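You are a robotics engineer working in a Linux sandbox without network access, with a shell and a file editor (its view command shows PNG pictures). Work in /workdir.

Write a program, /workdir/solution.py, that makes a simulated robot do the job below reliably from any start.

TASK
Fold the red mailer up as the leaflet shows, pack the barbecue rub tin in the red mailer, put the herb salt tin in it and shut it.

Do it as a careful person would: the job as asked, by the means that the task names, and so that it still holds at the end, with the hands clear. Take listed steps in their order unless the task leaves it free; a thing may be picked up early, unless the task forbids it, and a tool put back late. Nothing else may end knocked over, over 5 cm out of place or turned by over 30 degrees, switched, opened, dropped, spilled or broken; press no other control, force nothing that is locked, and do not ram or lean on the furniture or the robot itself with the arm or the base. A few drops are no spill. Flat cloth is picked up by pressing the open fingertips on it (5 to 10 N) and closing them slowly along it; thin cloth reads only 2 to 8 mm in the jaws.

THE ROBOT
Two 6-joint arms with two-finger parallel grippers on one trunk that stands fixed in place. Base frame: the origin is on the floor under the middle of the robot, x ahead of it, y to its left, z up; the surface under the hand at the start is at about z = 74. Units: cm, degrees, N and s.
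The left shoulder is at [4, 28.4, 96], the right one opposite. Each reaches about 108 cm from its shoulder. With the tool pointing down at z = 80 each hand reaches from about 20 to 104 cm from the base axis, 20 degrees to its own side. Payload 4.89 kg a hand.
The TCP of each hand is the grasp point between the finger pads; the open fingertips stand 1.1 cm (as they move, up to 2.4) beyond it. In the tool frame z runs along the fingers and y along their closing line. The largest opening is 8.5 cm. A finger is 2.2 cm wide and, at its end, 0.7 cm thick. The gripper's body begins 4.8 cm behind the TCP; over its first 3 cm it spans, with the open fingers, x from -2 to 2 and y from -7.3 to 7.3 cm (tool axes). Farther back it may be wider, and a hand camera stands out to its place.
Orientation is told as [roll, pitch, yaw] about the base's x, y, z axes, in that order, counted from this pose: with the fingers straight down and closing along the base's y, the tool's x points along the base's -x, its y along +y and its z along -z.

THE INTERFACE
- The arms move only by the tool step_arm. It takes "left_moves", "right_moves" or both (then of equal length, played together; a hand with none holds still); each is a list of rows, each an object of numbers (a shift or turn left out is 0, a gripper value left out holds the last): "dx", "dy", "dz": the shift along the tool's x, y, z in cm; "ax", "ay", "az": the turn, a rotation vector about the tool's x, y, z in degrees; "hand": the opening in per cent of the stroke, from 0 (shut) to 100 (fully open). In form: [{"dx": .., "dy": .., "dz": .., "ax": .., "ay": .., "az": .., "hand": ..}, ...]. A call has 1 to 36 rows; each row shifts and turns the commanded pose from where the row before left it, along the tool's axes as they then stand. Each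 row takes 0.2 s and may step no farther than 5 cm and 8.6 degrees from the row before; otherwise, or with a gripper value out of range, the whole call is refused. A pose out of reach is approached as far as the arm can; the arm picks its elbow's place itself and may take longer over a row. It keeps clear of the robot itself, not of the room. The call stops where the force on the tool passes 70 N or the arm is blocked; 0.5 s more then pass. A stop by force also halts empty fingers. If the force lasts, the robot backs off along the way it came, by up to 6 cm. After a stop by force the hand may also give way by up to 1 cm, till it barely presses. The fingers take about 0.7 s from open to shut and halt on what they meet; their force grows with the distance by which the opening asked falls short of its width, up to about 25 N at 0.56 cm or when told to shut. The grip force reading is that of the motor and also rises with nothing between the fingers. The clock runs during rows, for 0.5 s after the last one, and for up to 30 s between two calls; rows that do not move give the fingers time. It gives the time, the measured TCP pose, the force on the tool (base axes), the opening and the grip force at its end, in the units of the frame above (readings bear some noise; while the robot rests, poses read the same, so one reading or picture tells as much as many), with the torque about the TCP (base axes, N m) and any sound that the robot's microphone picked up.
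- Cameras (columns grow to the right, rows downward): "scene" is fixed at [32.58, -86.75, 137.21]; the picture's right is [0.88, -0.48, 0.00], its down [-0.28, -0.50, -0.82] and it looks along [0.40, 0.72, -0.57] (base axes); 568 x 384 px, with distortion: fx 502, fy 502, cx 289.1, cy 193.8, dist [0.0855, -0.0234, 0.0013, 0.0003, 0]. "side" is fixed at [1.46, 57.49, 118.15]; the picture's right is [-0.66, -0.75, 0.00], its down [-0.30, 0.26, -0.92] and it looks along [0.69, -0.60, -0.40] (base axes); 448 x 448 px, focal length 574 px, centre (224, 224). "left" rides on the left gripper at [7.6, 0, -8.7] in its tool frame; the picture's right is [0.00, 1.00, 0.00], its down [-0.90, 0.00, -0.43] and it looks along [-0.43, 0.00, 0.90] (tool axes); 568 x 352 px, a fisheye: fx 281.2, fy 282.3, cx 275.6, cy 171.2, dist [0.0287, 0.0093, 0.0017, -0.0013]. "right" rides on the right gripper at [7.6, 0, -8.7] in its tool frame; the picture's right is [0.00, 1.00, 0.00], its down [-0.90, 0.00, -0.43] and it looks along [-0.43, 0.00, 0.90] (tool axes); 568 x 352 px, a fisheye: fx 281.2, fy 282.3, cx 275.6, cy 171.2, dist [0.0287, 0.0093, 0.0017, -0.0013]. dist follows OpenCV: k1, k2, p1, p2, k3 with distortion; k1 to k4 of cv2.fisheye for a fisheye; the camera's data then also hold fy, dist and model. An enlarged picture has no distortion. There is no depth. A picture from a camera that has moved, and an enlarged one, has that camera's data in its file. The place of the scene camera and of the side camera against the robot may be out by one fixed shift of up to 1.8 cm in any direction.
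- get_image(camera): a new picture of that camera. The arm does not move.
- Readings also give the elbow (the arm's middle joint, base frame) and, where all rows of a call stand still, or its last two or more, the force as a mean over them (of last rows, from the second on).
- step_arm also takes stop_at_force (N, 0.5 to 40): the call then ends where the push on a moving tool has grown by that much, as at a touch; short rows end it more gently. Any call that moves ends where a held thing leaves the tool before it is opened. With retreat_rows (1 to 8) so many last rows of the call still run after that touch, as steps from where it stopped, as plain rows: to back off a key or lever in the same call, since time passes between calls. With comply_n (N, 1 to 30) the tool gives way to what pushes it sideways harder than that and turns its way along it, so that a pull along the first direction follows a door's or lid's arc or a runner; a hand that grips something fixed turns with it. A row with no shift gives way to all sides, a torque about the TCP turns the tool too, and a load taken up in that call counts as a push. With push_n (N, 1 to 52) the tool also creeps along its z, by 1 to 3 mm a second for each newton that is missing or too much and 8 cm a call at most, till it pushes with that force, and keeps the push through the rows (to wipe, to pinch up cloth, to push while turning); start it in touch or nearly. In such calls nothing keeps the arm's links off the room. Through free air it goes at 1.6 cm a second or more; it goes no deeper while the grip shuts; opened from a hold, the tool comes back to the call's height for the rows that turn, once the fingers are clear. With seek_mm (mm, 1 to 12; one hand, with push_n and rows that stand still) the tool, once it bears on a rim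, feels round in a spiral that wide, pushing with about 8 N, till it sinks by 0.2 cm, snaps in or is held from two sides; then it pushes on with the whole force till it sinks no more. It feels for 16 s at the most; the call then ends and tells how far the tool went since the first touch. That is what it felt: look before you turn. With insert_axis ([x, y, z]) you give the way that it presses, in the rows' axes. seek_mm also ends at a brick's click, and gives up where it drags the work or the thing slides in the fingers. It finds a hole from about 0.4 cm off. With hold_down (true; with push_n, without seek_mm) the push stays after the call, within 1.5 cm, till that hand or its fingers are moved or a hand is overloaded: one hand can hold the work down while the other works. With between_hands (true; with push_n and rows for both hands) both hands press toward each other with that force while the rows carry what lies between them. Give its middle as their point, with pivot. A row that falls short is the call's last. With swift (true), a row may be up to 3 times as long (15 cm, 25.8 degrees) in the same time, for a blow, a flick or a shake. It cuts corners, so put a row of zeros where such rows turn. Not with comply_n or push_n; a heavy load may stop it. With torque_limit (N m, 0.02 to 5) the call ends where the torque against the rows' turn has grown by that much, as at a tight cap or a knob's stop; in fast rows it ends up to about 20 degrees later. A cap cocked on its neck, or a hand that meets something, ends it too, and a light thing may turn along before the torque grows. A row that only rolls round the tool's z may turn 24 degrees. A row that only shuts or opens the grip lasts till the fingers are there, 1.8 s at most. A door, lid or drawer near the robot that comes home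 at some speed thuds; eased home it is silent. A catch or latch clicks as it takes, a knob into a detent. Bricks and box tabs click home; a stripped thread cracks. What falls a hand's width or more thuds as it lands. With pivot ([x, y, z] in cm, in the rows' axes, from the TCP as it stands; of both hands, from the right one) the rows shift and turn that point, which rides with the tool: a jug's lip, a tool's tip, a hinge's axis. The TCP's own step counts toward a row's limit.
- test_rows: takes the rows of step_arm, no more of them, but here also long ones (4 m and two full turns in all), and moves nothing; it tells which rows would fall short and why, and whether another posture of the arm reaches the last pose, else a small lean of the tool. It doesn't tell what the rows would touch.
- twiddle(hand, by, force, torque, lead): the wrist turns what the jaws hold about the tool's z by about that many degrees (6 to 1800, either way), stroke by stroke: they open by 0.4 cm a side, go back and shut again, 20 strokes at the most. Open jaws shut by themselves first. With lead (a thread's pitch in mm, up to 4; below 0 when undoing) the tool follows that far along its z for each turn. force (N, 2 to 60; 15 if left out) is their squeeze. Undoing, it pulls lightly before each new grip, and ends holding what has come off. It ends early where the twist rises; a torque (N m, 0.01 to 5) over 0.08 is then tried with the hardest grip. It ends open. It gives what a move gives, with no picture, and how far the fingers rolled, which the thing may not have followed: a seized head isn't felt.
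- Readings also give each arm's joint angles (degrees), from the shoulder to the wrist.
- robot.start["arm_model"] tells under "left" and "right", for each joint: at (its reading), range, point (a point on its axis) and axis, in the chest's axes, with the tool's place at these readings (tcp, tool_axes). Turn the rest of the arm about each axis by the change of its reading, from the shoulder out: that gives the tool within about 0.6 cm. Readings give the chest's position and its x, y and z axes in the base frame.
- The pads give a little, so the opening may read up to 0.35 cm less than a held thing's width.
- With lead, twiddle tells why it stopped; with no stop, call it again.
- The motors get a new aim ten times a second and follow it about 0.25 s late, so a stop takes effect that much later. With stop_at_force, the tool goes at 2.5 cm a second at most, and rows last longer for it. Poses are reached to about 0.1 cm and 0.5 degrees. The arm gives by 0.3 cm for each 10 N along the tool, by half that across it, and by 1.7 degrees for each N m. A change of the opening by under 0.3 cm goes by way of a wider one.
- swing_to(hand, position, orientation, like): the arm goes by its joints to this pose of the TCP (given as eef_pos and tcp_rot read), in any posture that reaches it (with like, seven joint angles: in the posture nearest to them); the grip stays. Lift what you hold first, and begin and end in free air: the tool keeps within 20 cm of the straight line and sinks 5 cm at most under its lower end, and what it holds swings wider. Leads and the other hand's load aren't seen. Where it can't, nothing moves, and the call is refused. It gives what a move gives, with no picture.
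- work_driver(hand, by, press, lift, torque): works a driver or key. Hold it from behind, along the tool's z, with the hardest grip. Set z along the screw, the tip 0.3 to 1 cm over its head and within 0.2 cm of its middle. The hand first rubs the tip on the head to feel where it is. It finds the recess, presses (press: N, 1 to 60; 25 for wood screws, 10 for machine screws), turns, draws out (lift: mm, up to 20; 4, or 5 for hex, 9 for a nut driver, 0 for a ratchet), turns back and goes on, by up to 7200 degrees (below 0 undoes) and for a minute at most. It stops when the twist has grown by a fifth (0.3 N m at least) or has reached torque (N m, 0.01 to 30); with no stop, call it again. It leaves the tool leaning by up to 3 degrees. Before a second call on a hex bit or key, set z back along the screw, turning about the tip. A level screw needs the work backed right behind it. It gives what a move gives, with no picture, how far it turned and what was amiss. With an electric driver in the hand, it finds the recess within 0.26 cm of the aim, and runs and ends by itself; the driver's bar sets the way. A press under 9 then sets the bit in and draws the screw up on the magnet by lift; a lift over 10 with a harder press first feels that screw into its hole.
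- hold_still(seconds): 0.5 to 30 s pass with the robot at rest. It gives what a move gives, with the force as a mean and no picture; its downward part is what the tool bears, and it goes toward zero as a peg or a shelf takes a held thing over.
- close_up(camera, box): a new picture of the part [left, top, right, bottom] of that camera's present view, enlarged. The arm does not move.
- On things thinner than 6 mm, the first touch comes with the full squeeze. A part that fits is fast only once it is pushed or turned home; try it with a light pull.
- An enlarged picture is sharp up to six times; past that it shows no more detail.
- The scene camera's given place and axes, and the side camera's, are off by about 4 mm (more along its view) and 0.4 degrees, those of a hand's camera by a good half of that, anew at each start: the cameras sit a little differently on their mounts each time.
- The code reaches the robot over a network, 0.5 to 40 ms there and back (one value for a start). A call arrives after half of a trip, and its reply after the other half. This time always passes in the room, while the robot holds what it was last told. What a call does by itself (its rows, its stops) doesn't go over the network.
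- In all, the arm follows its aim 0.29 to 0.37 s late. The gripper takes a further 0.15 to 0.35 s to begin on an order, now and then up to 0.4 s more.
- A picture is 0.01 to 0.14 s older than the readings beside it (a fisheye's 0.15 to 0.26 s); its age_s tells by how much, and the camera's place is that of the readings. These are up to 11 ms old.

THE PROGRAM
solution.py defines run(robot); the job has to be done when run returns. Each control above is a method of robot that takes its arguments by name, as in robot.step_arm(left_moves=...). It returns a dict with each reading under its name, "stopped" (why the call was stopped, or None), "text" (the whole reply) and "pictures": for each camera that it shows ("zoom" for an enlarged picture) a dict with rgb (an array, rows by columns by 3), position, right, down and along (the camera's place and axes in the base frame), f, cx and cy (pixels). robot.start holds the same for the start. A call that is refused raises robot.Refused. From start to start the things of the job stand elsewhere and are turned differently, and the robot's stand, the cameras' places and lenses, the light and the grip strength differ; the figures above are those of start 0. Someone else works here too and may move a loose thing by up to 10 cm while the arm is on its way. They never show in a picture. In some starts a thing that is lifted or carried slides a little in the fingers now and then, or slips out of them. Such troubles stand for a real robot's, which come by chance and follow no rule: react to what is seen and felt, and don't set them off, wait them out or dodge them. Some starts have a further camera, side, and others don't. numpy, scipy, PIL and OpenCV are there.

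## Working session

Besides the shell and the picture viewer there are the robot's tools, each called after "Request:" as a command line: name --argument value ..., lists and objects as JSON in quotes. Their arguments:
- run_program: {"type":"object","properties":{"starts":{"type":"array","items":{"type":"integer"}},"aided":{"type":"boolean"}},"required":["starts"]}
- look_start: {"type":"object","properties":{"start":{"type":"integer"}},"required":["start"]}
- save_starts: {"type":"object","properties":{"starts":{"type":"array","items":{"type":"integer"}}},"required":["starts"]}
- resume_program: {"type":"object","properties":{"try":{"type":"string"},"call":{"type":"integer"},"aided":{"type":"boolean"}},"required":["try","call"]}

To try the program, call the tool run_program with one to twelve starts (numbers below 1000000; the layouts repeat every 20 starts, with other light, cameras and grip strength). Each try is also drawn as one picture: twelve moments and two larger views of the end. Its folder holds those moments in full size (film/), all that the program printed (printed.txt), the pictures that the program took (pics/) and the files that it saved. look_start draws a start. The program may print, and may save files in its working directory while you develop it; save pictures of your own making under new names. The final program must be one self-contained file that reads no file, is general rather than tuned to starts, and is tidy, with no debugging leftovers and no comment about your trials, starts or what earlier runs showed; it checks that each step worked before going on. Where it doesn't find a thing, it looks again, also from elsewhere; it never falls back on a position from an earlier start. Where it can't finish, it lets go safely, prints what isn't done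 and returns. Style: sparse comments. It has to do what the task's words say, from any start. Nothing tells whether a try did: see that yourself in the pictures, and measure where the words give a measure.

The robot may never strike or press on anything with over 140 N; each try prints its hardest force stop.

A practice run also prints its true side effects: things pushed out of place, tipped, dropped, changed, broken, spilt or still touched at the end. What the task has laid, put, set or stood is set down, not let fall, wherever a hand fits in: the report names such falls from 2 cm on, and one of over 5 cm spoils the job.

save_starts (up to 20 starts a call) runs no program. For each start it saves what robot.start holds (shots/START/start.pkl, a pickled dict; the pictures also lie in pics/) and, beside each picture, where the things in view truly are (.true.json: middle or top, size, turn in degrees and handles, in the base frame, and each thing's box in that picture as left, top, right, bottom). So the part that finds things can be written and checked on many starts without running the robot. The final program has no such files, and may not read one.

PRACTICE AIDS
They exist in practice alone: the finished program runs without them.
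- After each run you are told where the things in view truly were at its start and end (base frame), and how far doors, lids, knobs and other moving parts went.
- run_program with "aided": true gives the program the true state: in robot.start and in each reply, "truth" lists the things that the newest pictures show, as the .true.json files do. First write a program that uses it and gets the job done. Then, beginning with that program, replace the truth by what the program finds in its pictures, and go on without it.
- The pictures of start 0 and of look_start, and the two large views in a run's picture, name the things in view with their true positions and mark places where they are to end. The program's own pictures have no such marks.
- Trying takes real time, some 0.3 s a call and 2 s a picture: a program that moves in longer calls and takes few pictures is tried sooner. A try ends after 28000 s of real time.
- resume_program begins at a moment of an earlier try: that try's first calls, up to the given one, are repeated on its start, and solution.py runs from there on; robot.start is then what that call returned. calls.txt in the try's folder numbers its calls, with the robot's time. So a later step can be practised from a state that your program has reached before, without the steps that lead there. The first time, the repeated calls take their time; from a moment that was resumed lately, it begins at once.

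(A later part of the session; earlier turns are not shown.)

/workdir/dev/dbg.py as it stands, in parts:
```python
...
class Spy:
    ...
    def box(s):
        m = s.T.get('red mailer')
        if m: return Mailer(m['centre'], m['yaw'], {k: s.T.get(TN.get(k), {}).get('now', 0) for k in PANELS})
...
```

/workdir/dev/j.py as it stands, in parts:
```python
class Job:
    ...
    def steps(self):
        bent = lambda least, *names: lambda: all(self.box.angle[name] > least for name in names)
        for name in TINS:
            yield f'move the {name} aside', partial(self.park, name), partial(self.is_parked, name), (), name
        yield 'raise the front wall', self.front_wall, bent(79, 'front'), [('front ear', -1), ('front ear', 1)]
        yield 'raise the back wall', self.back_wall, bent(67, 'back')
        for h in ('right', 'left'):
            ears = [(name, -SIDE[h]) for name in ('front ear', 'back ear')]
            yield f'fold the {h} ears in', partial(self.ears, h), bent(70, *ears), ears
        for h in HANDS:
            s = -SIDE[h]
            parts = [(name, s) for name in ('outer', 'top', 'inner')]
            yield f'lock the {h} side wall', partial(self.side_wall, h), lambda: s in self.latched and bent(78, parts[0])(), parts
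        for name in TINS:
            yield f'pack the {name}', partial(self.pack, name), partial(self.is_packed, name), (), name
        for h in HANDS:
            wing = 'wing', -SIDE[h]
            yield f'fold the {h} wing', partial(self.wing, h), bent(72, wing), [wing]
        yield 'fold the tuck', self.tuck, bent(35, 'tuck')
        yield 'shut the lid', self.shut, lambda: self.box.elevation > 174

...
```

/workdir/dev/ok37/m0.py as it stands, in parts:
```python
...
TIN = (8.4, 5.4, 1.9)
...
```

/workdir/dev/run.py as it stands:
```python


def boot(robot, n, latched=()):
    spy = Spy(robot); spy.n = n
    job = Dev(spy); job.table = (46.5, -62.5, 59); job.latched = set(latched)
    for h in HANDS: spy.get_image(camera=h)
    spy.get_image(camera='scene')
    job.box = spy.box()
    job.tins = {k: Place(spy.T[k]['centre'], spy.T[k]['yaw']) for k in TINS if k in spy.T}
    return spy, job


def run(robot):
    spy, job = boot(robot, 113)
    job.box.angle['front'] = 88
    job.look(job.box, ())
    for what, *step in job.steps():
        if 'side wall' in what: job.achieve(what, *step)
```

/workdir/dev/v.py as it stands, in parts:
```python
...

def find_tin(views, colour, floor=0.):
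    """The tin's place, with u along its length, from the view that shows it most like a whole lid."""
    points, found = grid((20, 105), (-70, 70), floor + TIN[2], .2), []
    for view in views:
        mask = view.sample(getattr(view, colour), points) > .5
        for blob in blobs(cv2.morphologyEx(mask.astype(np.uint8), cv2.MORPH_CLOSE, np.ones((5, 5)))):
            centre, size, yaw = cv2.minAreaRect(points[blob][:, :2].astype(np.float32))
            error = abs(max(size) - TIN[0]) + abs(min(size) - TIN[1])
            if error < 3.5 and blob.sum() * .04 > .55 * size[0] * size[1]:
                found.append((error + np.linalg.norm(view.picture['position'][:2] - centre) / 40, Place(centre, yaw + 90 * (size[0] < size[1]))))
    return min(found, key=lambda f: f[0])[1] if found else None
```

```bash
cd /workdir; cat dev/dbg.py dev/full.py dev/mk.sh dev/sum.sh; ls runs/037_start0 | head -30; tail -30 runs/037_start0/log.txt | cut -c1-250; nproc
```

```text
import pickle, sys, time
from PIL import Image
np.set_printoptions(precision=2, suppress=True, linewidth=200)
LOG = []
def say(*a):
    if not LOG: LOG.append(open('log.txt', 'w'))
    print(*a, file=LOG[0], flush=True)
TN = {'front': 'front wall', 'back': 'back wall', 'lid': 'lid', 'tuck': 'tuck flap'}
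for _s, _w in ((-1, 'left'), (1, 'right')):
    for _k, _n in (('front ear', 'front ear'), ('back ear', 'back ear'), ('wing', 'lid wing'), ('outer', 'outer wall'), ('top', 'wall top'), ('inner', 'inner wall')):
        TN[_k, _s] = _w + ' ' + _n
def short(k):
    return k[0] if isinstance(k, str) else 'LR'[k[1] > 0] + ''.join(w[0] for w in k[0].split())
class Spy:
    fine = 1
    def __init__(s, robot):
        s.r = robot; s.T = {}; s.start = robot.start; s.Refused = robot.Refused; s.n = 0; s.last = robot.start; s.old = {}; s.note(robot.start, '')
    def note(s, r, k):
        for t in r.get('truth') or []: s.T[t['name'].replace('red mailer ', '')] = t
        if k in ('step_arm', 'hold_still'):
            s.last = r
            f = sys._getframe(2); names = []
            while f and len(names) < 2:
                if f.f_code.co_name not in ('go', 'push', 'wait', 'f'): names.append(f'{f.f_code.co_name}:{f.f_lineno}')
                f = f.f_back
            new = {k: round(s.T[n]['now'], 1) for k, n in TN.items() if n in s.T}
            m = s.T.get('red mailer')
            pose = (*m['centre'][:2], m['yaw']) if m else ''
            ch = ' '.join(f'{short(k)}={v}' for k, v in new.items() if abs(s.old.get(k, 0) - v) > s.fine)
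            s.old.update({k: v for k, v in new.items() if abs(s.old.get(k, 0) - v) > s.fine})
            say(f" {s.n} {r['t']:.0f}s", '<'.join(names), pose if pose != s.old.get('pose') else '', ch,
                *[f"{h[0]}{r[h + '_grip_width']:.2f}" + (str(np.round(r[h + '_wrist_force']).astype(int)) if np.linalg.norm(r[h + '_wrist_force']) > 3 else '') for h in HANDS])
            s.old['pose'] = pose
            if r.get('stopped') and 'as was asked' not in r['stopped']: say('  !', s.n, r['stopped'][:120])
            for w in ('heard', 'short by'):
                i = r.get('text', '').find(w)
                if i >= 0: say('  *', s.n, r['text'][max(0, i - 200 * (w != 'heard')):i + 40].replace('\n', ' '))
        return r
    def __getattr__(s, k):
        def f(**kw):
            s.n += 1
            return s.note(getattr(s.r, k)(**kw), k)
        return f
    def box(s):
        m = s.T.get('red mailer')
        if m: return Mailer(m['centre'], m['yaw'], {k: s.T.get(TN.get(k), {}).get('now', 0) for k in PANELS})
_fit, _misfit = fit, misfit
class Dev(Job):
    seen = []
    def dump(self, b): return b and dict(c=b.c, yaw=b.yaw, angle=dict(b.angle))
    def view(self, h):
        v = super().view(h); self.seen = self.seen[-1:] + [v]
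        p = {k: x for k, x in v.picture.items() if k != 'rgb'}; n = self.robot.n
        Image.fromarray(np.asarray(v.picture['rgb'])).save(f'v{n:03d}.png')
        pickle.dump(dict(p=p, h=h, by=sys._getframe(1).f_code.co_name, truth=self.dump(self.robot.box()), est=self.dump(self.box), T=dict(self.robot.T)), open(f'v{n:03d}.pkl', 'wb'))
        return v
    def report(self, tag, views):
        b, t = self.box, self.robot.box()
        line = ' '.join(f'{short(k)}={v:.0f}' + (f'({t.angle[k]:.0f})' if t else '') for k, v in b.angle.items() if abs(v) > 1.5 or t and abs(t.angle[k]) > 1.5)
        say(f'# {self.robot.n} {tag} mis %.3f' % misfit(views, b), b.c[:2], '%.1f' % wrap(b.yaw), *(('err', (b.c - t.c)[:2], '%.1f' % wrap(b.yaw - t.yaw)) if t else ()), line)
        pickle.dump(dict(box=self.dump(b), mount=self.mount, table=self.table, latched=self.latched, tins={k: (p.c, p.yaw) for k, p in self.tins.items()}), open(f's{self.robot.n:03d}.state', 'wb'))
    def survey(self):
        super().survey(); say('# table', self.table, self.mount); self.report('survey', self.seen)
    def look(self, before, parts):
        t0 = time.process_time()
        try: super().look(before, parts)
        finally: self.report('look %.1fs' % (time.process_time() - t0), self.seen)
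    def has_moved(self, h):
        b = self.box; r = super().has_moved(h); v = self.seen[-1]
        q, sc = fit([v], b, (), 2, .12)
        say(f'# {self.robot.n} moved? {r} %.2f %.3f' % (np.linalg.norm(q.c - b.c), (sc - v.score(b.polygons())) / (1 + v.red.sum())))
        return r
    def pry(self, h, name, *a):
        try: super().pry(h, name, *a)
        finally: self.report('pry', self.seen[-1:])
    def find(self, name, views=()):
        super().find(name, views); p, t = self.tins[name], self.robot.T.get(name)
        say(f'# {self.robot.n} tin', name[:4], p.c[:2], '%.0f' % p.yaw, *(('err', p.c[:2] - t['centre'][:2], '%.0f' % (wrap(2 * (p.yaw - t['yaw'])) / 2)) if t else ()))
    def achieve(self, what, action, *a, **k):
        def act():
            say('## ' + what)
            try: action()
            except Exception as e:
                say('## FAILED', repr(e)[:150]); raise
        super().achieve(what, act, *a, **k)


def run(robot):
    Dev(Spy(robot)).work()
cd /workdir; cat dev/m0.py dev/v.py dev/j.py dev/dbg.py dev/run.py > solution.py; python3 -c "import solution"; python3 -m pyflakes solution.py 2>/dev/null; date
for d in "$@"; do echo "== $d"; grep -E '^## |  !|moved\? True|short by' $d/log.txt | cut -c1-130 | uniq -c | awk '$1>1 || /FAILED|!|True|short by/ || seen[$0]++'; grep -E ' look ' $d/log.txt | awk '{for(i=1;i<NF;i++) if($i=="mis" && $(i+1)>m) m=$(i+1)} END{print "max mis", m}'; done
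calls.txt
film
film.png
log.txt
pics
printed.txt
s008.state
s021.state
s034.state
s042.state
s050.state
s061.state
s068.state
s085.state
s107.state
s117.state
s139.state
s161.state
s184.state
s208.state
s227.state
s242.state
s259.state
s276.state
s288.state
s301.state
solution.py
v002.pkl
v002.png
v003.pkl
 271 576s withdraw:519<wing:875   l0.29 r2.99
 272 578s withdraw:518<wing:876   l2.99 r2.99
 273 579s withdraw:519<wing:876   l2.99 r2.99
 274 584s views_from:432<look:470   l0.00 r0.00
# 276 look 3.2s mis 0.030 [60.38 -0.56] -91.9 err [ 0.98 -0.16] 0.1 f=83(88) b=100(91) l=-29(-21) t=-5(-3) Lfe=90(90) Lbe=101(90) Lw=97(86) Lo=93(90) Lt=90(86) Li=90(94) Rfe=90(90) Rbe=90(90) Rw=87(88) Ro=89(90) Rt=90(84) Ri=90(96)
## fold the tuck
 277 591s approach:494<tuck:886   l0.00 r6.02
# 278 moved? False 0.56 0.019
 279 592s tuck:887<act:1058   l0.00 r6.02
 280 594s pinch:508<tuck:888 (59.5, -0.4, -92.0) l=-26.6 t=13.8 l0.00 r0.26
 281 598s tuck:889<act:1058 (61.4, -0.3, -92.0) l=-18.2 t=106.6 l0.00 r0.26[1 1 5]
 282 603s tuck:891<act:1058   l0.00 r0.26[0 2 5]
 283 605s tuck:892<act:1058 (61.3, -0.4, -92.0) l=7.0 t=61.4 l0.00 r0.31[-1  2  6]
 284 608s withdraw:518<tuck:894  l=3.4 t=60.3 l0.00 r2.99
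 285 609s withdraw:519<tuck:894   l0.00 r2.99
 286 614s views_from:432<look:470   l0.00 r0.00
# 288 look 1.5s mis 0.005 [61.75 -0.62] -91.9 err [ 0.45 -0.22] 0.1 f=89(88) b=94(91) l=1(3) t=56(60) Lfe=90(90) Lbe=101(90) Lw=97(86) Lo=93(90) Lt=90(86) Li=90(94) Rfe=90(90) Rbe=90(90) Rw=87(88) Ro=89(90) Rt=90(84) Ri=90(96)
## shut the lid
 289 619s approach:494<shut:909   l0.00 r7.01
# 290 moved? False 0.52 0.019
 291 623s shut:911<act:1058 (61.4, -0.4, -92.0) l=39.5 t=93.6 Lw=87.6 l0.00 r4.48[2 0 2]
 292 628s shut:913<act:1058   l0.00 r4.43[0 1 3]
 293 631s shut:915<act:1058 (61.7, -0.3, -92.0) l=68.9 t=117.9 l0.00 r2.89
 294 633s shut:916<act:1058 (61.5, -0.3, -92.0) t=102.5 l0.00 r5.06
 295 635s shut:917<act:1058  l=89.6 t=90.0 Lw=89.0 Rw=89.0 l0.00 r5.06
 296 644s shut:918<act:1058   l0.00 r5.06
 297 646s shut:920<act:1058   l0.00 r5.06
 298 649s shut:921<act:1058   l0.00 r5.06
 299 654s views_from:432<look:470   l0.00 r0.00
# 301 look 1.5s mis 0.005 [61.75 -0.5 ] -91.7 err [ 0.25 -0.2 ] 0.3 f=90(88) b=94(91) l=89(90) t=90(90) Lfe=90(90) Lbe=101(90) Lw=97(89) Lo=93(90) Lt=90(86) Li=90(94) Rfe=90(90) Rbe=90(90) Rw=87(89) Ro=89(90) Rt=90(84) Ri=90(96)
2
```

```bash
cd /workdir; sh dev/sum.sh runs/037_* | cut -c1-220 | head -80
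```

```text
== runs/037_start0
      2 ## lay the blank out
      1   ! 197 stopped in row 4 (right hand): the held thing left the tool; the commanded pose is now the measured one
max mis 0.030
== runs/037_start1
      1   ! 282 stopped in row 9 (right hand): the held thing left the tool; the commanded pose is now the measured one
      1   ! 285 stopped in row 6 (right hand): the held thing left the tool; the commanded pose is now the measured one
max mis 0.020
== runs/037_start11
      1   ! 278 stopped in row 6 (right hand): the held thing left the tool; the commanded pose is now the measured one
max mis 0.022
== runs/037_start14
      1   ! 26 stopped in row 9 (left hand): the force on the tool passed its limit at 70 N (the readings are from after the stop); the
      1 ## FAILED Failed('stopped in row 9 (left hand): the force on the tool passed its limit at 70 N (the readings are from after the st
      1 ## lay the blank out
      1   ! 275 stopped in row 9 (right hand): the held thing left the tool; the commanded pose is now the measured one
      1   ! 278 stopped in row 5 (right hand): the held thing left the tool; the commanded pose is now the measured one
max mis 0.029
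== runs/037_start6
      2 ## lay the blank out
max mis 0.010
== runs/037_start8
      3 ## lay the blank out
max mis 0.015
```

```bash
cd /workdir; python3 - <<'E'
import re
p='dev/j.py'; s=open(p).read()
s=s.replace("yield 'shut the lid', self.shut, lambda: self.box.elevation > 174","yield 'shut the lid', self.shut, lambda: self.box.elevation > 176 and self.box.angle['tuck'] > 70")
open(p,'w').write(s)
p='dev/v.py'; s=open(p).read()
s=s.replace("def find_tin(views, colour, floor=0.):","def find_tin(views, colour):").replace("floor + TIN[2]","TIN[2]")
open(p,'w').write(s)
E
grep -n "floor" dev/v.py dev/j.py; cp dev/full.py dev/run.py; sh dev/mk.sh; mkdir -p /tmp/mock; cd /tmp/mock; timeout 500 python3 /workdir/dev/mock.py 41.5 10 | tail -5
```

```text
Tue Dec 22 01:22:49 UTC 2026
Both tins are packed and the mailer is shut.
519.8000000000002 220 70
```

Request:
run_program --starts '[22,23,24,25,27,29,30,32,33,35,36,39]' --aided true

```text
start 22: the program ran to its end; ended at 623 s after 310 calls; force stops 0; side effects: none; picture: runs/040_start22/film.png
truly, at the start (base frame, cm): red mailer middle [51.5, 11.4, 74.1], turned -160.0 degrees; barbecue rub tin middle [57.7, 32.1, 74.9], turned -6.0 degrees; red mailer inside top [51.6, 11.0, 74.3], turned -160.0 degrees; herb salt tin middle [57.9, -33.4, 74.9], turned 23.0 degrees; red mailer left front ear middle [60.2, 23.8, 74.1], turned to -0.0 degrees (shut 90.0, open 0.0); red mailer front wall middle [48.5, 19.6, 74.1], turned to 0.0 degrees (shut 90.0, open 0.0); red mailer left outer wall middle [64.1, 16.0, 74.1], turned to -0.0 degrees (shut 90.0, open 0.0); red mailer left wall top middle [67.4, 17.2, 74.1], turned to 0.0 degrees (shut 90.0, open 0.0); red mailer left inner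 wall middle [70.6, 18.4, 74.1], turned to 0.0 degrees (shut 90.0, open 0.0); red mailer tuck flap middle [60.3, -12.8, 74.1], turned to -0.0 degrees (shut 90.0, open 0.0); red mailer lid middle [57.4, -5.0, 74.1], turned to -0.0 degrees (shut 90.0, open 0.0); red mailer right lid wing middle [46.6, -9.0, 74.1], turned to 0.0 degrees (shut 90.0, open 0.0); red mailer back wall middle [54.5, 3.1, 74.1], turned to -0.0 degrees (shut 90.0, open 0.0); red mailer right front ear middle [36.7, 15.2, 74.1], turned to -0.0 degrees (shut 90.0, open 0.0); red mailer right back ear middle [42.7, -1.0, 74.1], turned to 0.0 degrees (shut 90.0, open 0.0); red mailer left back ear middle [66.2, 7.5, 74.1], turned to 0.0 degrees (shut 90.0, open 0.0)
truly, at the end (base frame, cm): red mailer middle [52.8, 0.4, 74.1], turned -91.0 degrees; barbecue rub tin middle [52.6, 5.9, 75.2], turned 0.0 degrees; red mailer inside top [53.2, 0.4, 74.3], turned -91.0 degrees; herb salt tin middle [52.6, -2.2, 75.2], turned -1.0 degrees; red mailer left wall top middle [53.0, 10.4, 80.5], turned to 85.5 degrees (shut 90.0, open 0.0); red mailer right wall top middle [52.7, -9.6, 80.5], turned to 84.0 degrees (shut 90.0, open 0.0); red mailer left lid wing middle [53.0, 9.6, 78.1], turned to 89.0 degrees (shut 90.0, open 0.0); red mailer right lid wing middle [52.7, -8.9, 78.1], turned to 89.0 degrees (shut 90.0, open 0.0); red mailer left outer wall middle [53.0, 10.7, 77.3], turned to 89.6 degrees (shut 90.0, open 0.0); red mailer right outer wall middle [52.7, -10.0, 77.3], turned to 89.6 degrees (shut 90.0, open 0.0); red mailer left inner wall middle [53.0, 10.0, 77.4], turned to 93.9 degrees (shut 90.0, open 0.0); red mailer left back ear middle [56.1, 10.3, 77.1], turned to 89.5 degrees (shut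 90.0, open 0.0); red mailer right back ear middle [55.7, -9.7, 77.1], turned to 89.5 degrees (shut 90.0, open 0.0); red mailer right inner wall middle [52.7, -9.3, 77.4], turned to 95.3 degrees (shut 90.0, open 0.0); red mailer left front ear middle [49.8, 10.5, 77.2], turned to 89.5 degrees (shut 90.0, open 0.0); red mailer right front ear middle [49.4, -9.6, 77.2], turned to 89.5 degrees (shut 90.0, open 0.0)
truly, parts that move: red mailer left front ear turns from 90 (shut) to 0 (open) degrees: -0 at the start, -47.6 to 152.5 on the way, 89.5 at the end; red mailer front wall turns from 90 (shut) to 0 (open) degrees: 0 at the start, 0 to 151.8 on the way, 88.2 at the end; red mailer left outer wall turns from 90 (shut) to 0 (open) degrees: -0 at the start, -0.1 to 90.4 on the way, 89.6 at the end; red mailer left wall top turns from 90 (shut) to 0 (open) degrees: 0 at the start, 0 to 99.3 on the way, 85.5 at the end; red mailer left inner wall turns from 90 (shut) to 0 (open) degrees: 0 at the start, 0 to 108.8 on the way, 93.9 at the end; red mailer tuck flap turns from 90 (shut) to 0 (open) degrees: -0 at the start, -24.7 to 108.8 on the way, 90.1 at the end; red mailer lid turns from 90 (shut) to 0 (open) degrees: -0 at the start, -50.3 to 89.5 on the way, 89.5 at the end; red mailer right lid wing turns from 90 (shut) to 0 (open) degrees: 0 at the start, -0.1 to 148.6 on the way, 89 at the end
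Both tins are packed and the mailer is shut.

start 23: the program ran to its end; ended at 616 s after 295 calls; force stops 0; side effects: none; picture: runs/040_start23/film.png
truly, at the start (base frame, cm): red mailer middle [55.0, -6.9, 74.1], turned -157.0 degrees; barbecue rub tin middle [75.6, 20.0, 74.9], turned 163.0 degrees; red mailer inside top [55.1, -7.2, 74.3], turned -157.0 degrees; herb salt tin middle [69.7, -36.8, 74.9], turned 42.0 degrees; red mailer right lid wing middle [51.1, -27.4, 74.1], turned to 0.0 degrees (shut 90.0, open 0.0); red mailer lid middle [61.7, -23.0, 74.1], turned to -0.0 degrees (shut 90.0, open 0.0); red mailer right back ear middle [46.8, -19.7, 74.1], turned to 0.0 degrees (shut 90.0, open 0.0); red mailer tuck flap middle [64.9, -30.6, 74.1], turned to -0.0 degrees (shut 90.0, open 0.0); red mailer back wall middle [58.4, -15.0, 74.1], turned to -0.0 degrees (shut 90.0, open 0.0); red mailer right outer wall middle [42.5, -12.1, 74.1], turned to -0.0 degrees (shut 90.0, open 0.0); red mailer right wall top middle [39.3, -13.4, 74.1], turned to -0.0 degrees (shut 90.0, open 0.0); red mailer left lid wing middle [72.3, -18.5, 74.1], turned to 0.0 degrees (shut 90.0, open 0.0); red mailer right inner wall middle [36.1, -14.8, 74.1], turned to -0.0 degrees (shut 90.0, open 0.0); red mailer left back ear middle [69.8, -10.0, 74.1], turned to 0.0 degrees (shut 90.0, open 0.0); red mailer right front ear middle [40.1, -3.7, 74.1], turned to -0.0 degrees (shut 90.0, open 0.0); red mailer left front ear middle [63.1, 6.0, 74.1], turned to -0.0 degrees (shut 90.0, open 0.0)
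truly, at the end (base frame, cm): red mailer middle [58.8, -0.2, 74.1], turned -91.0 degrees; barbecue rub tin middle [58.8, 5.4, 75.2], turned -180.0 degrees; red mailer inside top [59.2, -0.2, 74.3], turned -91.0 degrees; herb salt tin middle [58.6, -2.6, 75.2], turned 0.0 degrees; red mailer right wall top middle [58.7, -10.2, 80.5], turned to 85.9 degrees (shut 90.0, open 0.0); red mailer left wall top middle [59.0, 9.8, 80.5], turned to 86.2 degrees (shut 90.0, open 0.0); red mailer right lid wing middle [58.7, -9.4, 78.1], turned to 89.0 degrees (shut 90.0, open 0.0); red mailer left lid wing middle [59.0, 9.1, 78.1], turned to 89.0 degrees (shut 90.0, open 0.0); red mailer right outer wall middle [58.7, -10.5, 77.3], turned to 89.6 degrees (shut 90.0, open 0.0); red mailer right back ear middle [61.8, -10.2, 77.1], turned to 89.5 degrees (shut 90.0, open 0.0); red mailer right inner wall middle [58.7, -9.8, 77.4], turned to 93.4 degrees (shut 90.0, open 0.0); red mailer left outer wall middle [59.0, 10.2, 77.3], turned to 89.6 degrees (shut 90.0, open 0.0); red mailer left back ear middle [62.0, 9.8, 77.1], turned to 89.5 degrees (shut 90.0, open 0.0); red mailer left inner wall middle [59.0, 9.5, 77.4], turned to 93.2 degrees (shut 90.0, open 0.0); red mailer right front ear middle [55.5, -10.2, 77.2], turned to 89.5 degrees (shut 90.0, open 0.0); red mailer left front ear middle [55.7, 9.9, 77.2], turned to 89.5 degrees (shut 90.0, open 0.0)
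truly, parts that move: red mailer right lid wing turns from 90 (shut) to 0 (open) degrees: 0 at the start, -0.5 to 147.8 on the way, 89 at the end; red mailer lid turns from 90 (shut) to 0 (open) degrees: -0 at the start, -47.2 to 89.1 on the way, 89.1 at the end; red mailer right back ear turns from 90 (shut) to 0 (open) degrees: 0 at the start, -18.9 to 151.9 on the way, 89.5 at the end; red mailer tuck flap turns from 90 (shut) to 0 (open) degrees: -0 at the start, -21.5 to 113.3 on the way, 90.5 at the end; red mailer back wall turns from 90 (shut) to 0 (open) degrees: -0 at the start, -0.1 to 143.3 on the way, 91.2 at the end; red mailer right outer wall turns from 90 (shut) to 0 (open) degrees: -0 at the start, -0.1 to 90.4 on the way, 89.6 at the end; red mailer right wall top turns from 90 (shut) to 0 (open) degrees: -0 at the start, -0 to 99.5 on the way, 85.9 at the end; red mailer left lid wing turns from 90 (shut) to 0 (open) degrees: 0 at the start, -0.1 to 146.1 on the way, 89 at the end
Both tins are packed and the mailer is shut.

start 24: the program ran to its end; ended at 662 s after 302 calls; force stops 0; side effects: none; picture: runs/040_start24/film.png
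truly, at the start (base frame, cm): red mailer middle [72.6, -1.7, 74.1], turned -47.0 degrees; barbecue rub tin middle [68.1, 34.1, 74.9], turned -90.0 degrees; red mailer inside top [72.9, -1.5, 74.3], turned -47.0 degrees; herb salt tin middle [72.5, -29.4, 74.9], turned -92.0 degrees; red mailer left back ear middle [70.4, 13.3, 74.1], turned to 0.0 degrees (shut 90.0, open 0.0); red mailer left lid wing middle [77.5, 18.6, 74.1], turned to 0.0 degrees (shut 90.0, open 0.0); red mailer left inner wall middle [58.6, 13.1, 74.1], turned to 0.0 degrees (shut 90.0, open 0.0); red mailer left wall top middle [61.0, 10.6, 74.1], turned to 0.0 degrees (shut 90.0, open 0.0); red mailer left outer wall middle [63.4, 8.1, 74.1], turned to -0.0 degrees (shut 90.0, open 0.0); red mailer back wall middle [79.0, 4.3, 74.1], turned to -0.0 degrees (shut 90.0, open 0.0); red mailer lid middle [85.3, 10.2, 74.1], turned to -0.0 degrees (shut 90.0, open 0.0); red mailer left front ear middle [57.7, 1.4, 74.1], turned to -0.0 degrees (shut 90.0, open 0.0); red mailer tuck flap middle [91.4, 15.9, 74.1], turned to -0.0 degrees (shut 90.0, open 0.0); red mailer front wall middle [66.2, -7.8, 74.1], turned to 0.0 degrees (shut 90.0, open 0.0); red mailer right front ear middle [74.9, -16.8, 74.1], turned to -0.0 degrees (shut 90.0, open 0.0); red mailer right lid wing middle [93.2, 1.8, 74.1], turned to 0.0 degrees (shut 90.0, open 0.0)
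truly, at the end (base frame, cm): red mailer middle [61.8, -0.2, 74.1], turned -90.0 degrees; barbecue rub tin middle [61.7, 5.2, 75.2], turned -179.0 degrees; red mailer inside top [62.2, -0.2, 74.3], turned -90.0 degrees; herb salt tin middle [61.7, -2.5, 75.2], turned 180.0 degrees; red mailer left wall top middle [61.9, 9.8, 80.5], turned to 81.6 degrees (shut 90.0, open 0.0); red mailer right wall top middle [61.8, -10.2, 80.5], turned to 81.3 degrees (shut 90.0, open 0.0); red mailer left lid wing middle [62.0, 9.0, 78.0], turned to 89.0 degrees (shut 90.0, open 0.0); red mailer right lid wing middle [61.8, -9.4, 78.0], turned to 89.0 degrees (shut 90.0, open 0.0); red mailer left outer wall middle [61.9, 10.1, 77.3], turned to 89.6 degrees (shut 90.0, open 0.0); red mailer left inner wall middle [61.9, 9.4, 77.5], turned to 97.7 degrees (shut 90.0, open 0.0); red mailer left back ear middle [65.0, 9.8, 77.1], turned to 89.5 degrees (shut 90.0, open 0.0); red mailer right outer wall middle [61.8, -10.6, 77.3], turned to 89.6 degrees (shut 90.0, open 0.0); red mailer right inner wall middle [61.8, -9.8, 77.5], turned to 97.9 degrees (shut 90.0, open 0.0); red mailer right back ear middle [64.8, -10.2, 77.1], turned to 89.5 degrees (shut 90.0, open 0.0); red mailer left front ear middle [58.7, 9.8, 77.2], turned to 89.5 degrees (shut 90.0, open 0.0); red mailer right front ear middle [58.6, -10.2, 77.2], turned to 89.5 degrees (shut 90.0, open 0.0)
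truly, parts that move: red mailer left back ear turns from 90 (shut) to 0 (open) degrees: 0 at the start, -21.3 to 151.6 on the way, 89.5 at the end; red mailer left lid wing turns from 90 (shut) to 0 (open) degrees: 0 at the start, 0 to 148.1 on the way, 89 at the end; red mailer left inner wall turns from 90 (shut) to 0 (open) degrees: 0 at the start, 0 to 108.1 on the way, 97.7 at the end; red mailer left wall top turns from 90 (shut) to 0 (open) degrees: 0 at the start, 0 to 99.3 on the way, 81.6 at the end; red mailer left outer wall turns from 90 (shut) to 0 (open) degrees: -0 at the start, -0.1 to 90.4 on the way, 89.6 at the end; red mailer back wall turns from 90 (shut) to 0 (open) degrees: -0 at the start, -0.1 to 144.1 on the way, 91.2 at the end; red mailer lid turns from 90 (shut) to 0 (open) degrees: -0 at the start, -48.7 to 90.2 on the way, 90.2 at the end; red mailer left front ear turns from 90 (shut) to 0 (open) degrees: -0 at the start, -43.3 to 152.3 on the way, 89.5 at the end
Both tins are packed and the mailer is shut.

start 25: the program ran to its end; ended at 642 s after 315 calls; force stops 0; side effects: none; picture: runs/040_start25/film.png
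truly, at the start (base frame, cm): red mailer middle [71.4, 11.7, 74.1], turned 177.0 degrees; barbecue rub tin middle [66.3, 34.4, 74.9], turned -145.0 degrees; red mailer inside top [71.4, 11.3, 74.3], turned 177.0 degrees; herb salt tin middle [78.6, -31.4, 74.9], turned -69.0 degrees; red mailer right lid wing middle [58.9, -5.1, 74.1], turned to 0.0 degrees (shut 90.0, open 0.0); pusher middle [75.5, 70.0, 78.0], turned -96.0 degrees; red mailer tuck flap middle [70.0, -14.0, 74.1], turned to -0.0 degrees (shut 90.0, open 0.0); red mailer right back ear middle [58.4, 3.7, 74.1], turned to 0.0 degrees (shut 90.0, open 0.0); red mailer front wall middle [71.9, 20.5, 74.1], turned to 0.0 degrees (shut 90.0, open 0.0); red mailer lid middle [70.4, -5.7, 74.1], turned to -0.0 degrees (shut 90.0, open 0.0); red mailer right front ear middle [59.4, 21.0, 74.1], turned to -0.0 degrees (shut 90.0, open 0.0); red mailer back wall middle [70.9, 2.9, 74.1], turned to -0.0 degrees (shut 90.0, open 0.0); red mailer left front ear middle [84.4, 19.7, 74.1], turned to -0.0 degrees (shut 90.0, open 0.0); red mailer right outer wall middle [57.9, 12.5, 74.1], turned to -0.0 degrees (shut 90.0, open 0.0); red mailer right wall top middle [54.4, 12.6, 74.1], turned to 0.0 degrees (shut 90.0, open 0.0); red mailer right inner wall middle [51.0, 12.8, 74.1], turned to 0.0 degrees (shut 90.0, open 0.0)
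truly, at the end (base frame, cm): red mailer middle [57.4, -0.3, 74.1], turned -91.0 degrees; barbecue rub tin middle [57.7, 5.3, 75.2], turned 180.0 degrees; red mailer inside top [57.8, -0.3, 74.3], turned -91.0 degrees; herb salt tin middle [57.5, -3.1, 75.2], turned -1.0 degrees; red mailer left wall top middle [57.7, 9.8, 80.5], turned to 78.5 degrees (shut 90.0, open 0.0); red mailer right wall top middle [57.2, -10.3, 80.5], turned to 85.0 degrees (shut 90.0, open 0.0); red mailer left lid wing middle [57.8, 9.0, 77.9], turned to 89.1 degrees (shut 90.0, open 0.0); red mailer left outer wall middle [57.7, 10.1, 77.3], turned to 89.7 degrees (shut 90.0, open 0.0); red mailer left inner wall middle [57.7, 9.4, 77.5], turned to 100.7 degrees (shut 90.0, open 0.0); red mailer left back ear middle [60.8, 9.7, 77.1], turned to 89.5 degrees (shut 90.0, open 0.0); red mailer right lid wing middle [57.3, -9.5, 77.9], turned to 89.1 degrees (shut 90.0, open 0.0); red mailer right outer wall middle [57.2, -10.6, 77.3], turned to 89.6 degrees (shut 90.0, open 0.0); red mailer right back ear middle [60.3, -10.3, 77.1], turned to 89.5 degrees (shut 90.0, open 0.0); red mailer right inner wall middle [57.2, -9.9, 77.4], turned to 94.3 degrees (shut 90.0, open 0.0); red mailer left front ear middle [54.5, 9.8, 77.2], turned to 89.5 degrees (shut 90.0, open 0.0); red mailer right front ear middle [54.0, -10.2, 77.2], turned to 89.5 degrees (shut 90.0, open 0.0)
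truly, parts that move: red mailer right lid wing turns from 90 (shut) to 0 (open) degrees: 0 at the start, -0.2 to 149.1 on the way, 89.1 at the end; red mailer tuck flap turns from 90 (shut) to 0 (open) degrees: -0 at the start, -25.7 to 124.2 on the way, 88.4 at the end; red mailer right back ear turns from 90 (shut) to 0 (open) degrees: 0 at the start, -14.5 to 151 on the way, 89.5 at the end; red mailer front wall turns from 90 (shut) to 0 (open) degrees: 0 at the start, 0 to 151.4 on the way, 88.2 at the end; red mailer lid turns from 90 (shut) to 0 (open) degrees: -0 at the start, -47.5 to 91.2 on the way, 91.2 at the end; red mailer right front ear turns from 90 (shut) to 0 (open) degrees: -0 at the start, -46.1 to 152.5 on the way, 89.5 at the end; red mailer back wall turns from 90 (shut) to 0 (open) degrees: -0 at the start, -0.1 to 141.9 on the way, 91.2 at the end; red mailer left front ear turns from 90 (shut) to 0 (open) degrees: -0 at the start, -46.1 to 152.6 on the way, 89.5 at the end
Both tins are packed and the mailer is shut.

start 27: the program ran to its end; ended at 645 s after 306 calls; force stops 0; side effects: none; picture: runs/040_start27/film.png
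truly, at the start (base frame, cm): red mailer middle [61.4, 7.2, 74.1], turned 123.0 degrees; barbecue rub tin middle [87.4, 32.1, 74.9], turned 69.0 degrees; red mailer inside top [61.1, 7.0, 74.3], turned 123.0 degrees; herb salt tin middle [66.9, -26.7, 74.9], turned -6.0 degrees; red mailer left lid wing middle [53.0, -11.9, 74.1], turned to 0.0 degrees (shut 90.0, open 0.0); red mailer left back ear middle [60.9, -8.0, 74.1], turned to 0.0 degrees (shut 90.0, open 0.0); red mailer left inner wall middle [72.5, -9.9, 74.1], turned to 0.0 degrees (shut 90.0, open 0.0); red mailer left wall top middle [70.6, -7.0, 74.1], turned to 0.0 degrees (shut 90.0, open 0.0); red mailer left outer wall middle [68.8, -4.1, 74.1], turned to -0.0 degrees (shut 90.0, open 0.0); red mailer lid middle [46.8, -2.2, 74.1], turned to -0.0 degrees (shut 90.0, open 0.0); red mailer back wall middle [54.0, 2.5, 74.1], turned to -0.0 degrees (shut 90.0, open 0.0); red mailer tuck flap middle [39.8, -6.7, 74.1], turned to -0.0 degrees (shut 90.0, open 0.0); red mailer right inner wall middle [50.4, 24.4, 74.1], turned to 0.0 degrees (shut 90.0, open 0.0); red mailer right wall top middle [52.2, 21.5, 74.1], turned to 0.0 degrees (shut 90.0, open 0.0); red mailer right front ear middle [61.9, 22.4, 74.1], turned to -0.0 degrees (shut 90.0, open 0.0); red mailer right outer wall middle [54.1, 18.6, 74.1], turned to 0.0 degrees (shut 90.0, open 0.0)
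truly, at the end (base frame, cm): red mailer middle [58.4, -0.5, 74.1], turned -91.0 degrees; barbecue rub tin middle [58.5, 5.0, 75.2], turned 0.0 degrees; red mailer inside top [58.8, -0.5, 74.3], turned -91.0 degrees; herb salt tin middle [58.4, -2.8, 75.2], turned -1.0 degrees; red mailer left wall top middle [58.6, 9.5, 80.5], turned to 85.4 degrees (shut 90.0, open 0.0); red mailer right wall top middle [58.3, -10.5, 80.5], turned to 85.4 degrees (shut 90.0, open 0.0); red mailer left lid wing middle [58.7, 8.7, 78.0], turned to 89.0 degrees (shut 90.0, open 0.0); red mailer right lid wing middle [58.3, -9.8, 78.0], turned to 89.0 degrees (shut 90.0, open 0.0); red mailer left outer wall middle [58.6, 9.8, 77.3], turned to 89.6 degrees (shut 90.0, open 0.0); red mailer left inner wall middle [58.6, 9.1, 77.4], turned to 94.0 degrees (shut 90.0, open 0.0); red mailer left back ear middle [61.7, 9.4, 77.1], turned to 89.5 degrees (shut 90.0, open 0.0); red mailer right outer wall middle [58.3, -10.9, 77.3], turned to 89.6 degrees (shut 90.0, open 0.0); red mailer right back ear middle [61.3, -10.6, 77.1], turned to 89.5 degrees (shut 90.0, open 0.0); red mailer right inner wall middle [58.3, -10.2, 77.4], turned to 94.0 degrees (shut 90.0, open 0.0); red mailer left front ear middle [55.4, 9.5, 77.2], turned to 89.5 degrees (shut 90.0, open 0.0); red mailer right front ear middle [55.1, -10.5, 77.2], turned to 89.5 degrees (shut 90.0, open 0.0)
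truly, parts that move: red mailer left lid wing turns from 90 (shut) to 0 (open) degrees: 0 at the start, -0.2 to 147.4 on the way, 89 at the end; red mailer left back ear turns from 90 (shut) to 0 (open) degrees: 0 at the start, -16.4 to 151.9 on the way, 89.5 at the end; red mailer left inner wall turns from 90 (shut) to 0 (open) degrees: 0 at the start, 0 to 107.7 on the way, 94 at the end; red mailer left wall top turns from 90 (shut) to 0 (open) degrees: 0 at the start, 0 to 99.5 on the way, 85.4 at the end; red mailer left outer wall turns from 90 (shut) to 0 (open) degrees: -0 at the start, -0.1 to 90.4 on the way, 89.6 at the end; red mailer lid turns from 90 (shut) to 0 (open) degrees: -0 at the start, -47.4 to 90.5 on the way, 90.5 at the end; red mailer back wall turns from 90 (shut) to 0 (open) degrees: -0 at the start, -0.1 to 142.3 on the way, 91.2 at the end; red mailer tuck flap turns from 90 (shut) to 0 (open) degrees: -0 at the start, -31.8 to 108.2 on the way, 89.1 at the end
Both tins are packed and the mailer is shut.

start 29: the program ran to its end; ended at 653 s after 302 calls; force stops 0; side effects: none; picture: runs/040_start29/film.png
truly, at the start (base frame, cm): red mailer middle [60.4, -10.9, 74.1], turned -93.0 degrees; barbecue rub tin middle [74.8, 23.6, 74.9], turned 151.0 degrees; red mailer inside top [60.8, -10.9, 74.3], turned -93.0 degrees; herb salt tin middle [79.5, -33.0, 74.9], turned -151.0 degrees; red mailer right inner wall middle [59.3, -31.3, 74.1], turned to 0.0 degrees (shut 90.0, open 0.0); red mailer right wall top middle [59.5, -27.9, 74.1], turned to 0.0 degrees (shut 90.0, open 0.0); red mailer right outer wall middle [59.7, -24.4, 74.1], turned to -0.0 degrees (shut 90.0, open 0.0); red mailer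 right back ear middle [68.4, -23.8, 74.1], turned to 0.0 degrees (shut 90.0, open 0.0); red mailer right front ear middle [51.1, -22.9, 74.1], turned to -0.0 degrees (shut 90.0, open 0.0); red mailer left inner wall middle [61.5, 9.5, 74.1], turned to 0.0 degrees (shut 90.0, open 0.0); red mailer left wall top middle [61.3, 6.1, 74.1], turned to 0.0 degrees (shut 90.0, open 0.0); red mailer left front ear middle [52.4, 2.0, 74.1], turned to -0.0 degrees (shut 90.0, open 0.0); red mailer left outer wall middle [61.1, 2.6, 74.1], turned to -0.0 degrees (shut 90.0, open 0.0); red mailer right lid wing middle [77.2, -23.3, 74.1], turned to 0.0 degrees (shut 90.0, open 0.0); red mailer left back ear middle [69.7, 1.1, 74.1], turned to 0.0 degrees (shut 90.0, open 0.0); red mailer back wall middle [69.2, -11.4, 74.1], turned to -0.0 degrees (shut 90.0, open 0.0)
truly, at the end (base frame, cm): red mailer middle [60.1, 0.3, 74.1], turned -91.0 degrees; barbecue rub tin middle [60.5, 5.7, 75.2], turned -180.0 degrees; red mailer inside top [60.5, 0.3, 74.3], turned -91.0 degrees; herb salt tin middle [60.3, -2.5, 75.2], turned 180.0 degrees; red mailer left wall top middle [60.2, 10.3, 80.5], turned to 81.6 degrees (shut 90.0, open 0.0); red mailer right wall top middle [60.0, -9.8, 80.5], turned to 83.7 degrees (shut 90.0, open 0.0); red mailer left lid wing middle [60.2, 9.5, 78.0], turned to 89.2 degrees (shut 90.0, open 0.0); red mailer left outer wall middle [60.2, 10.6, 77.3], turned to 89.6 degrees (shut 90.0, open 0.0); red mailer right lid wing middle [60.0, -8.9, 78.0], turned to 89.9 degrees (shut 90.0, open 0.0); red mailer left inner wall middle [60.2, 9.9, 77.5], turned to 97.7 degrees (shut 90.0, open 0.0); red mailer left back ear middle [63.3, 10.2, 77.1],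 turned to 89.5 degrees (shut 90.0, open 0.0); red mailer right outer wall middle [60.0, -10.1, 77.3], turned to 89.6 degrees (shut 90.0, open 0.0); red mailer right back ear middle [63.0, -9.8, 77.1], turned to 89.5 degrees (shut 90.0, open 0.0); red mailer right inner wall middle [60.0, -9.4, 77.4], turned to 95.6 degrees (shut 90.0, open 0.0); red mailer left front ear middle [56.9, 10.3, 77.3], turned to 89.5 degrees (shut 90.0, open 0.0); red mailer right front ear middle [56.7, -9.7, 77.3], turned to 89.5 degrees (shut 90.0, open 0.0)
truly, parts that move: red mailer right inner wall turns from 90 (shut) to 0 (open) degrees: 0 at the start, 0 to 109.5 on the way, 95.6 at the end; red mailer right wall top turns from 90 (shut) to 0 (open) degrees: 0 at the start, 0 to 99.4 on the way, 83.7 at the end; red mailer right outer wall turns from 90 (shut) to 0 (open) degrees: -0 at the start, -0.1 to 90.4 on the way, 89.6 at the end; red mailer right back ear turns from 90 (shut) to 0 (open) degrees: 0 at the start, -5.5 to 151.7 on the way, 89.5 at the end; red mailer right front ear turns from 90 (shut) to 0 (open) degrees: -0 at the start, -51.6 to 152.6 on the way, 89.5 at the end; red mailer left inner wall turns from 90 (shut) to 0 (open) degrees: 0 at the start, 0 to 105.6 on the way, 97.7 at the end; red mailer left wall top turns from 90 (shut) to 0 (open) degrees: 0 at the start, 0 to 99.4 on the way, 81.6 at the end; red mailer left front ear turns from 90 (shut) to 0 (open) degrees: -0 at the start, -51.6 to 152.5 on the way, 89.5 at the end
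Both tins are packed and the mailer is shut.

start 30: the program ran to its end; ended at 640 s after 299 calls; force stops 0; side effects: none; picture: runs/040_start30/film.png
truly, at the start (base frame, cm): red mailer middle [58.4, -8.4, 74.1], turned -122.0 degrees; barbecue rub tin middle [65.7, 18.8, 74.9], turned 114.0 degrees; red mailer inside top [58.7, -8.7, 74.3], turned -122.0 degrees; herb salt tin middle [60.6, -45.6, 74.9], turned 155.0 degrees; red mailer right inner wall middle [47.6, -25.8, 74.1], turned to 0.0 degrees (shut 90.0, open 0.0); red mailer left inner wall middle [69.2, 8.9, 74.1], turned to 0.0 degrees (shut 90.0, open 0.0); red mailer left front ear middle [57.7, 6.7, 74.1], turned to -0.0 degrees (shut 90.0, open 0.0); red mailer right wall top middle [49.4, -22.9, 74.1], turned to 0.0 degrees (shut 90.0, open 0.0); red mailer left wall top middle [67.4, 6.0, 74.1], turned to 0.0 degrees (shut 90.0, open 0.0); red mailer right back ear middle [59.1, -23.6, 74.1], turned to 0.0 degrees (shut 90.0, open 0.0); red mailer right outer wall middle [51.3, -19.9, 74.1], turned to -0.0 degrees (shut 90.0, open 0.0); red mailer left outer wall middle [65.5, 3.0, 74.1], turned to -0.0 degrees (shut 90.0, open 0.0); red mailer right lid wing middle [67.1, -27.5, 74.1], turned to 0.0 degrees (shut 90.0, open 0.0); red mailer right front ear middle [44.4, -14.5, 74.1], turned to -0.0 degrees (shut 90.0, open 0.0); red mailer left back ear middle [72.4, -2.4, 74.1], turned to 0.0 degrees (shut 90.0, open 0.0); red mailer front wall middle [51.0, -3.8, 74.1], turned to 0.0 degrees (shut 90.0, open 0.0)
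truly, at the end (base frame, cm): red mailer middle [57.6, 0.0, 74.1], turned -89.0 degrees; barbecue rub tin middle [57.8, 5.5, 75.2], turned -178.0 degrees; red mailer inside top [58.0, 0.0, 74.3], turned -89.0 degrees; herb salt tin middle [57.7, -2.5, 75.2], turned -178.0 degrees; red mailer left wall top middle [57.5, 10.1, 80.5], turned to 85.5 degrees (shut 90.0, open 0.0); red mailer right wall top middle [57.8, -10.0, 80.5], turned to 85.6 degrees (shut 90.0, open 0.0); red mailer left lid wing middle [57.5, 9.3, 78.0], turned to 89.0 degrees (shut 90.0, open 0.0); red mailer right lid wing middle [57.8, -9.2, 78.0], turned to 89.0 degrees (shut 90.0, open 0.0); red mailer left outer wall middle [57.5, 10.4, 77.3], turned to 89.6 degrees (shut 90.0, open 0.0); red mailer right outer wall middle [57.8, -10.3, 77.3], turned to 89.6 degrees (shut 90.0, open 0.0); red mailer left back ear middle [60.5, 10.1, 77.1], turned to 89.5 degrees (shut 90.0, open 0.0); red mailer right back ear middle [60.8, -9.9, 77.1], turned to 89.5 degrees (shut 90.0, open 0.0); red mailer left inner wall middle [57.5, 9.7, 77.4], turned to 93.9 degrees (shut 90.0, open 0.0); red mailer right inner wall middle [57.8, -9.6, 77.4], turned to 93.7 degrees (shut 90.0, open 0.0); red mailer right front ear middle [54.5, -10.0, 77.2], turned to 89.5 degrees (shut 90.0, open 0.0); red mailer left front ear middle [54.2, 10.0, 77.2], turned to 89.5 degrees (shut 90.0, open 0.0)
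truly, parts that move: red mailer right inner wall turns from 90 (shut) to 0 (open) degrees: 0 at the start, 0 to 104.8 on the way, 93.7 at the end; red mailer left inner wall turns from 90 (shut) to 0 (open) degrees: 0 at the start, 0 to 108.4 on the way, 93.9 at the end; red mailer left front ear turns from 90 (shut) to 0 (open) degrees: -0 at the start, -40.1 to 152.5 on the way, 89.5 at the end; red mailer right wall top turns from 90 (shut) to 0 (open) degrees: 0 at the start, 0 to 99.5 on the way, 85.6 at the end; red mailer left wall top turns from 90 (shut) to 0 (open) degrees: 0 at the start, 0 to 99.5 on the way, 85.5 at the end; red mailer right back ear turns from 90 (shut) to 0 (open) degrees: 0 at the start, -18.5 to 151.8 on the way, 89.5 at the end; red mailer right outer wall turns from 90 (shut) to 0 (open) degrees: -0 at the start, -0.1 to 90.4 on the way, 89.6 at the end; red mailer left outer wall turns from 90 (shut) to 0 (open) degrees: -0 at the start, -0.1 to 90.4 on the way, 89.6 at the end
Both tins are packed and the mailer is shut.

start 32: the program ran to its end; ended at 624 s after 285 calls; force stops 0; side effects: none; picture: runs/040_start32/film.png
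truly, at the start (base frame, cm): red mailer middle [64.1, 4.4, 74.1], turned -28.0 degrees; barbecue rub tin middle [55.7, 38.9, 74.9], turned -158.0 degrees; red mailer inside top [64.3, 4.7, 74.3], turned -28.0 degrees; herb salt tin middle [64.3, -36.7, 74.9], turned 96.0 degrees; red mailer left lid wing middle [62.2, 25.2, 74.1], turned to 0.0 degrees (shut 90.0, open 0.0); red mailer left back ear middle [57.2, 17.9, 74.1], turned to 0.0 degrees (shut 90.0, open 0.0); red mailer left inner wall middle [46.1, 14.0, 74.1], turned to -0.0 degrees (shut 90.0, open 0.0); red mailer left wall top middle [49.1, 12.4, 74.1], turned to -0.0 degrees (shut 90.0, open 0.0); red mailer right front ear middle [71.1, -9.2, 74.1], turned to -0.0 degrees (shut 90.0, open 0.0); red mailer left outer wall middle [52.2, 10.7, 74.1], turned to -0.0 degrees (shut 90.0, open 0.0); red mailer lid middle [72.3, 19.8, 74.1], turned to -0.0 degrees (shut 90.0, open 0.0); red mailer tuck flap middle [76.2, 27.1, 74.1], turned to -0.0 degrees (shut 90.0, open 0.0); red mailer back wall middle [68.3, 12.2, 74.1], turned to -0.0 degrees (shut 90.0, open 0.0); red mailer front wall middle [60.0, -3.4, 74.1], turned to 0.0 degrees (shut 90.0, open 0.0); red mailer left front ear middle [49.0, 2.6, 74.1], turned to -0.0 degrees (shut 90.0, open 0.0); red mailer right outer wall middle [76.0, -2.0, 74.1], turned to -0.0 degrees (shut 90.0, open 0.0)
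truly, at the end (base frame, cm): red mailer middle [57.4, -0.9, 74.1], turned -91.0 degrees; barbecue rub tin middle [56.7, 4.6, 75.2], turned -179.0 degrees; red mailer inside top [57.8, -0.9, 74.3], turned -91.0 degrees; herb salt tin middle [57.5, -3.6, 75.2], turned 180.0 degrees; red mailer left wall top middle [57.5, 9.1, 80.5], turned to 84.6 degrees (shut 90.0, open 0.0); red mailer right wall top middle [57.3, -10.9, 80.5], turned to 85.5 degrees (shut 90.0, open 0.0); red mailer left lid wing middle [57.5, 8.3, 78.1], turned to 89.0 degrees (shut 90.0, open 0.0); red mailer right lid wing middle [57.3, -10.2, 78.1], turned to 89.0 degrees (shut 90.0, open 0.0); red mailer left outer wall middle [57.5, 9.4, 77.3], turned to 89.6 degrees (shut 90.0, open 0.0); red mailer left inner wall middle [57.5, 8.7, 77.4], turned to 94.7 degrees (shut 90.0, open 0.0); red mailer left back ear middle [60.6, 9.1, 77.1], turned to 89.5 degrees (shut 90.0, open 0.0); red mailer right outer wall middle [57.3, -11.3, 77.3], turned to 89.6 degrees (shut 90.0, open 0.0); red mailer right inner wall middle [57.3, -10.6, 77.4], turned to 93.9 degrees (shut 90.0, open 0.0); red mailer right back ear middle [60.4, -11.0, 77.1], turned to 89.5 degrees (shut 90.0, open 0.0); red mailer left front ear middle [54.3, 9.1, 77.2], turned to 89.5 degrees (shut 90.0, open 0.0); red mailer right front ear middle [54.0, -10.9, 77.2], turned to 89.5 degrees (shut 90.0, open 0.0)
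truly, parts that move: red mailer left lid wing turns from 90 (shut) to 0 (open) degrees: 0 at the start, -0.5 to 148.1 on the way, 89 at the end; red mailer left back ear turns from 90 (shut) to 0 (open) degrees: 0 at the start, -17 to 151.3 on the way, 89.5 at the end; red mailer left inner wall turns from 90 (shut) to 0 (open) degrees: -0 at the start, -0 to 109.2 on the way, 94.7 at the end; red mailer left wall top turns from 90 (shut) to 0 (open) degrees: -0 at the start, -0 to 99.2 on the way, 84.6 at the end; red mailer right front ear turns from 90 (shut) to 0 (open) degrees: -0 at the start, -49.3 to 152.4 on the way, 89.5 at the end; red mailer left outer wall turns from 90 (shut) to 0 (open) degrees: -0 at the start, -0.1 to 90.4 on the way, 89.6 at the end; red mailer lid turns from 90 (shut) to 0 (open) degrees: -0 at the start, -45.8 to 89.5 on the way, 89.5 at the end; red mailer tuck flap turns from 90 (shut) to 0 (open) degrees: -0 at the start, -34.6 to 102.9 on the way, 90.1 at the end
Both tins are packed and the mailer is shut.

start 33: the program ran to its end; ended at 655 s after 302 calls; force stops 0; side effects: none; picture: runs/040_start33/film.png
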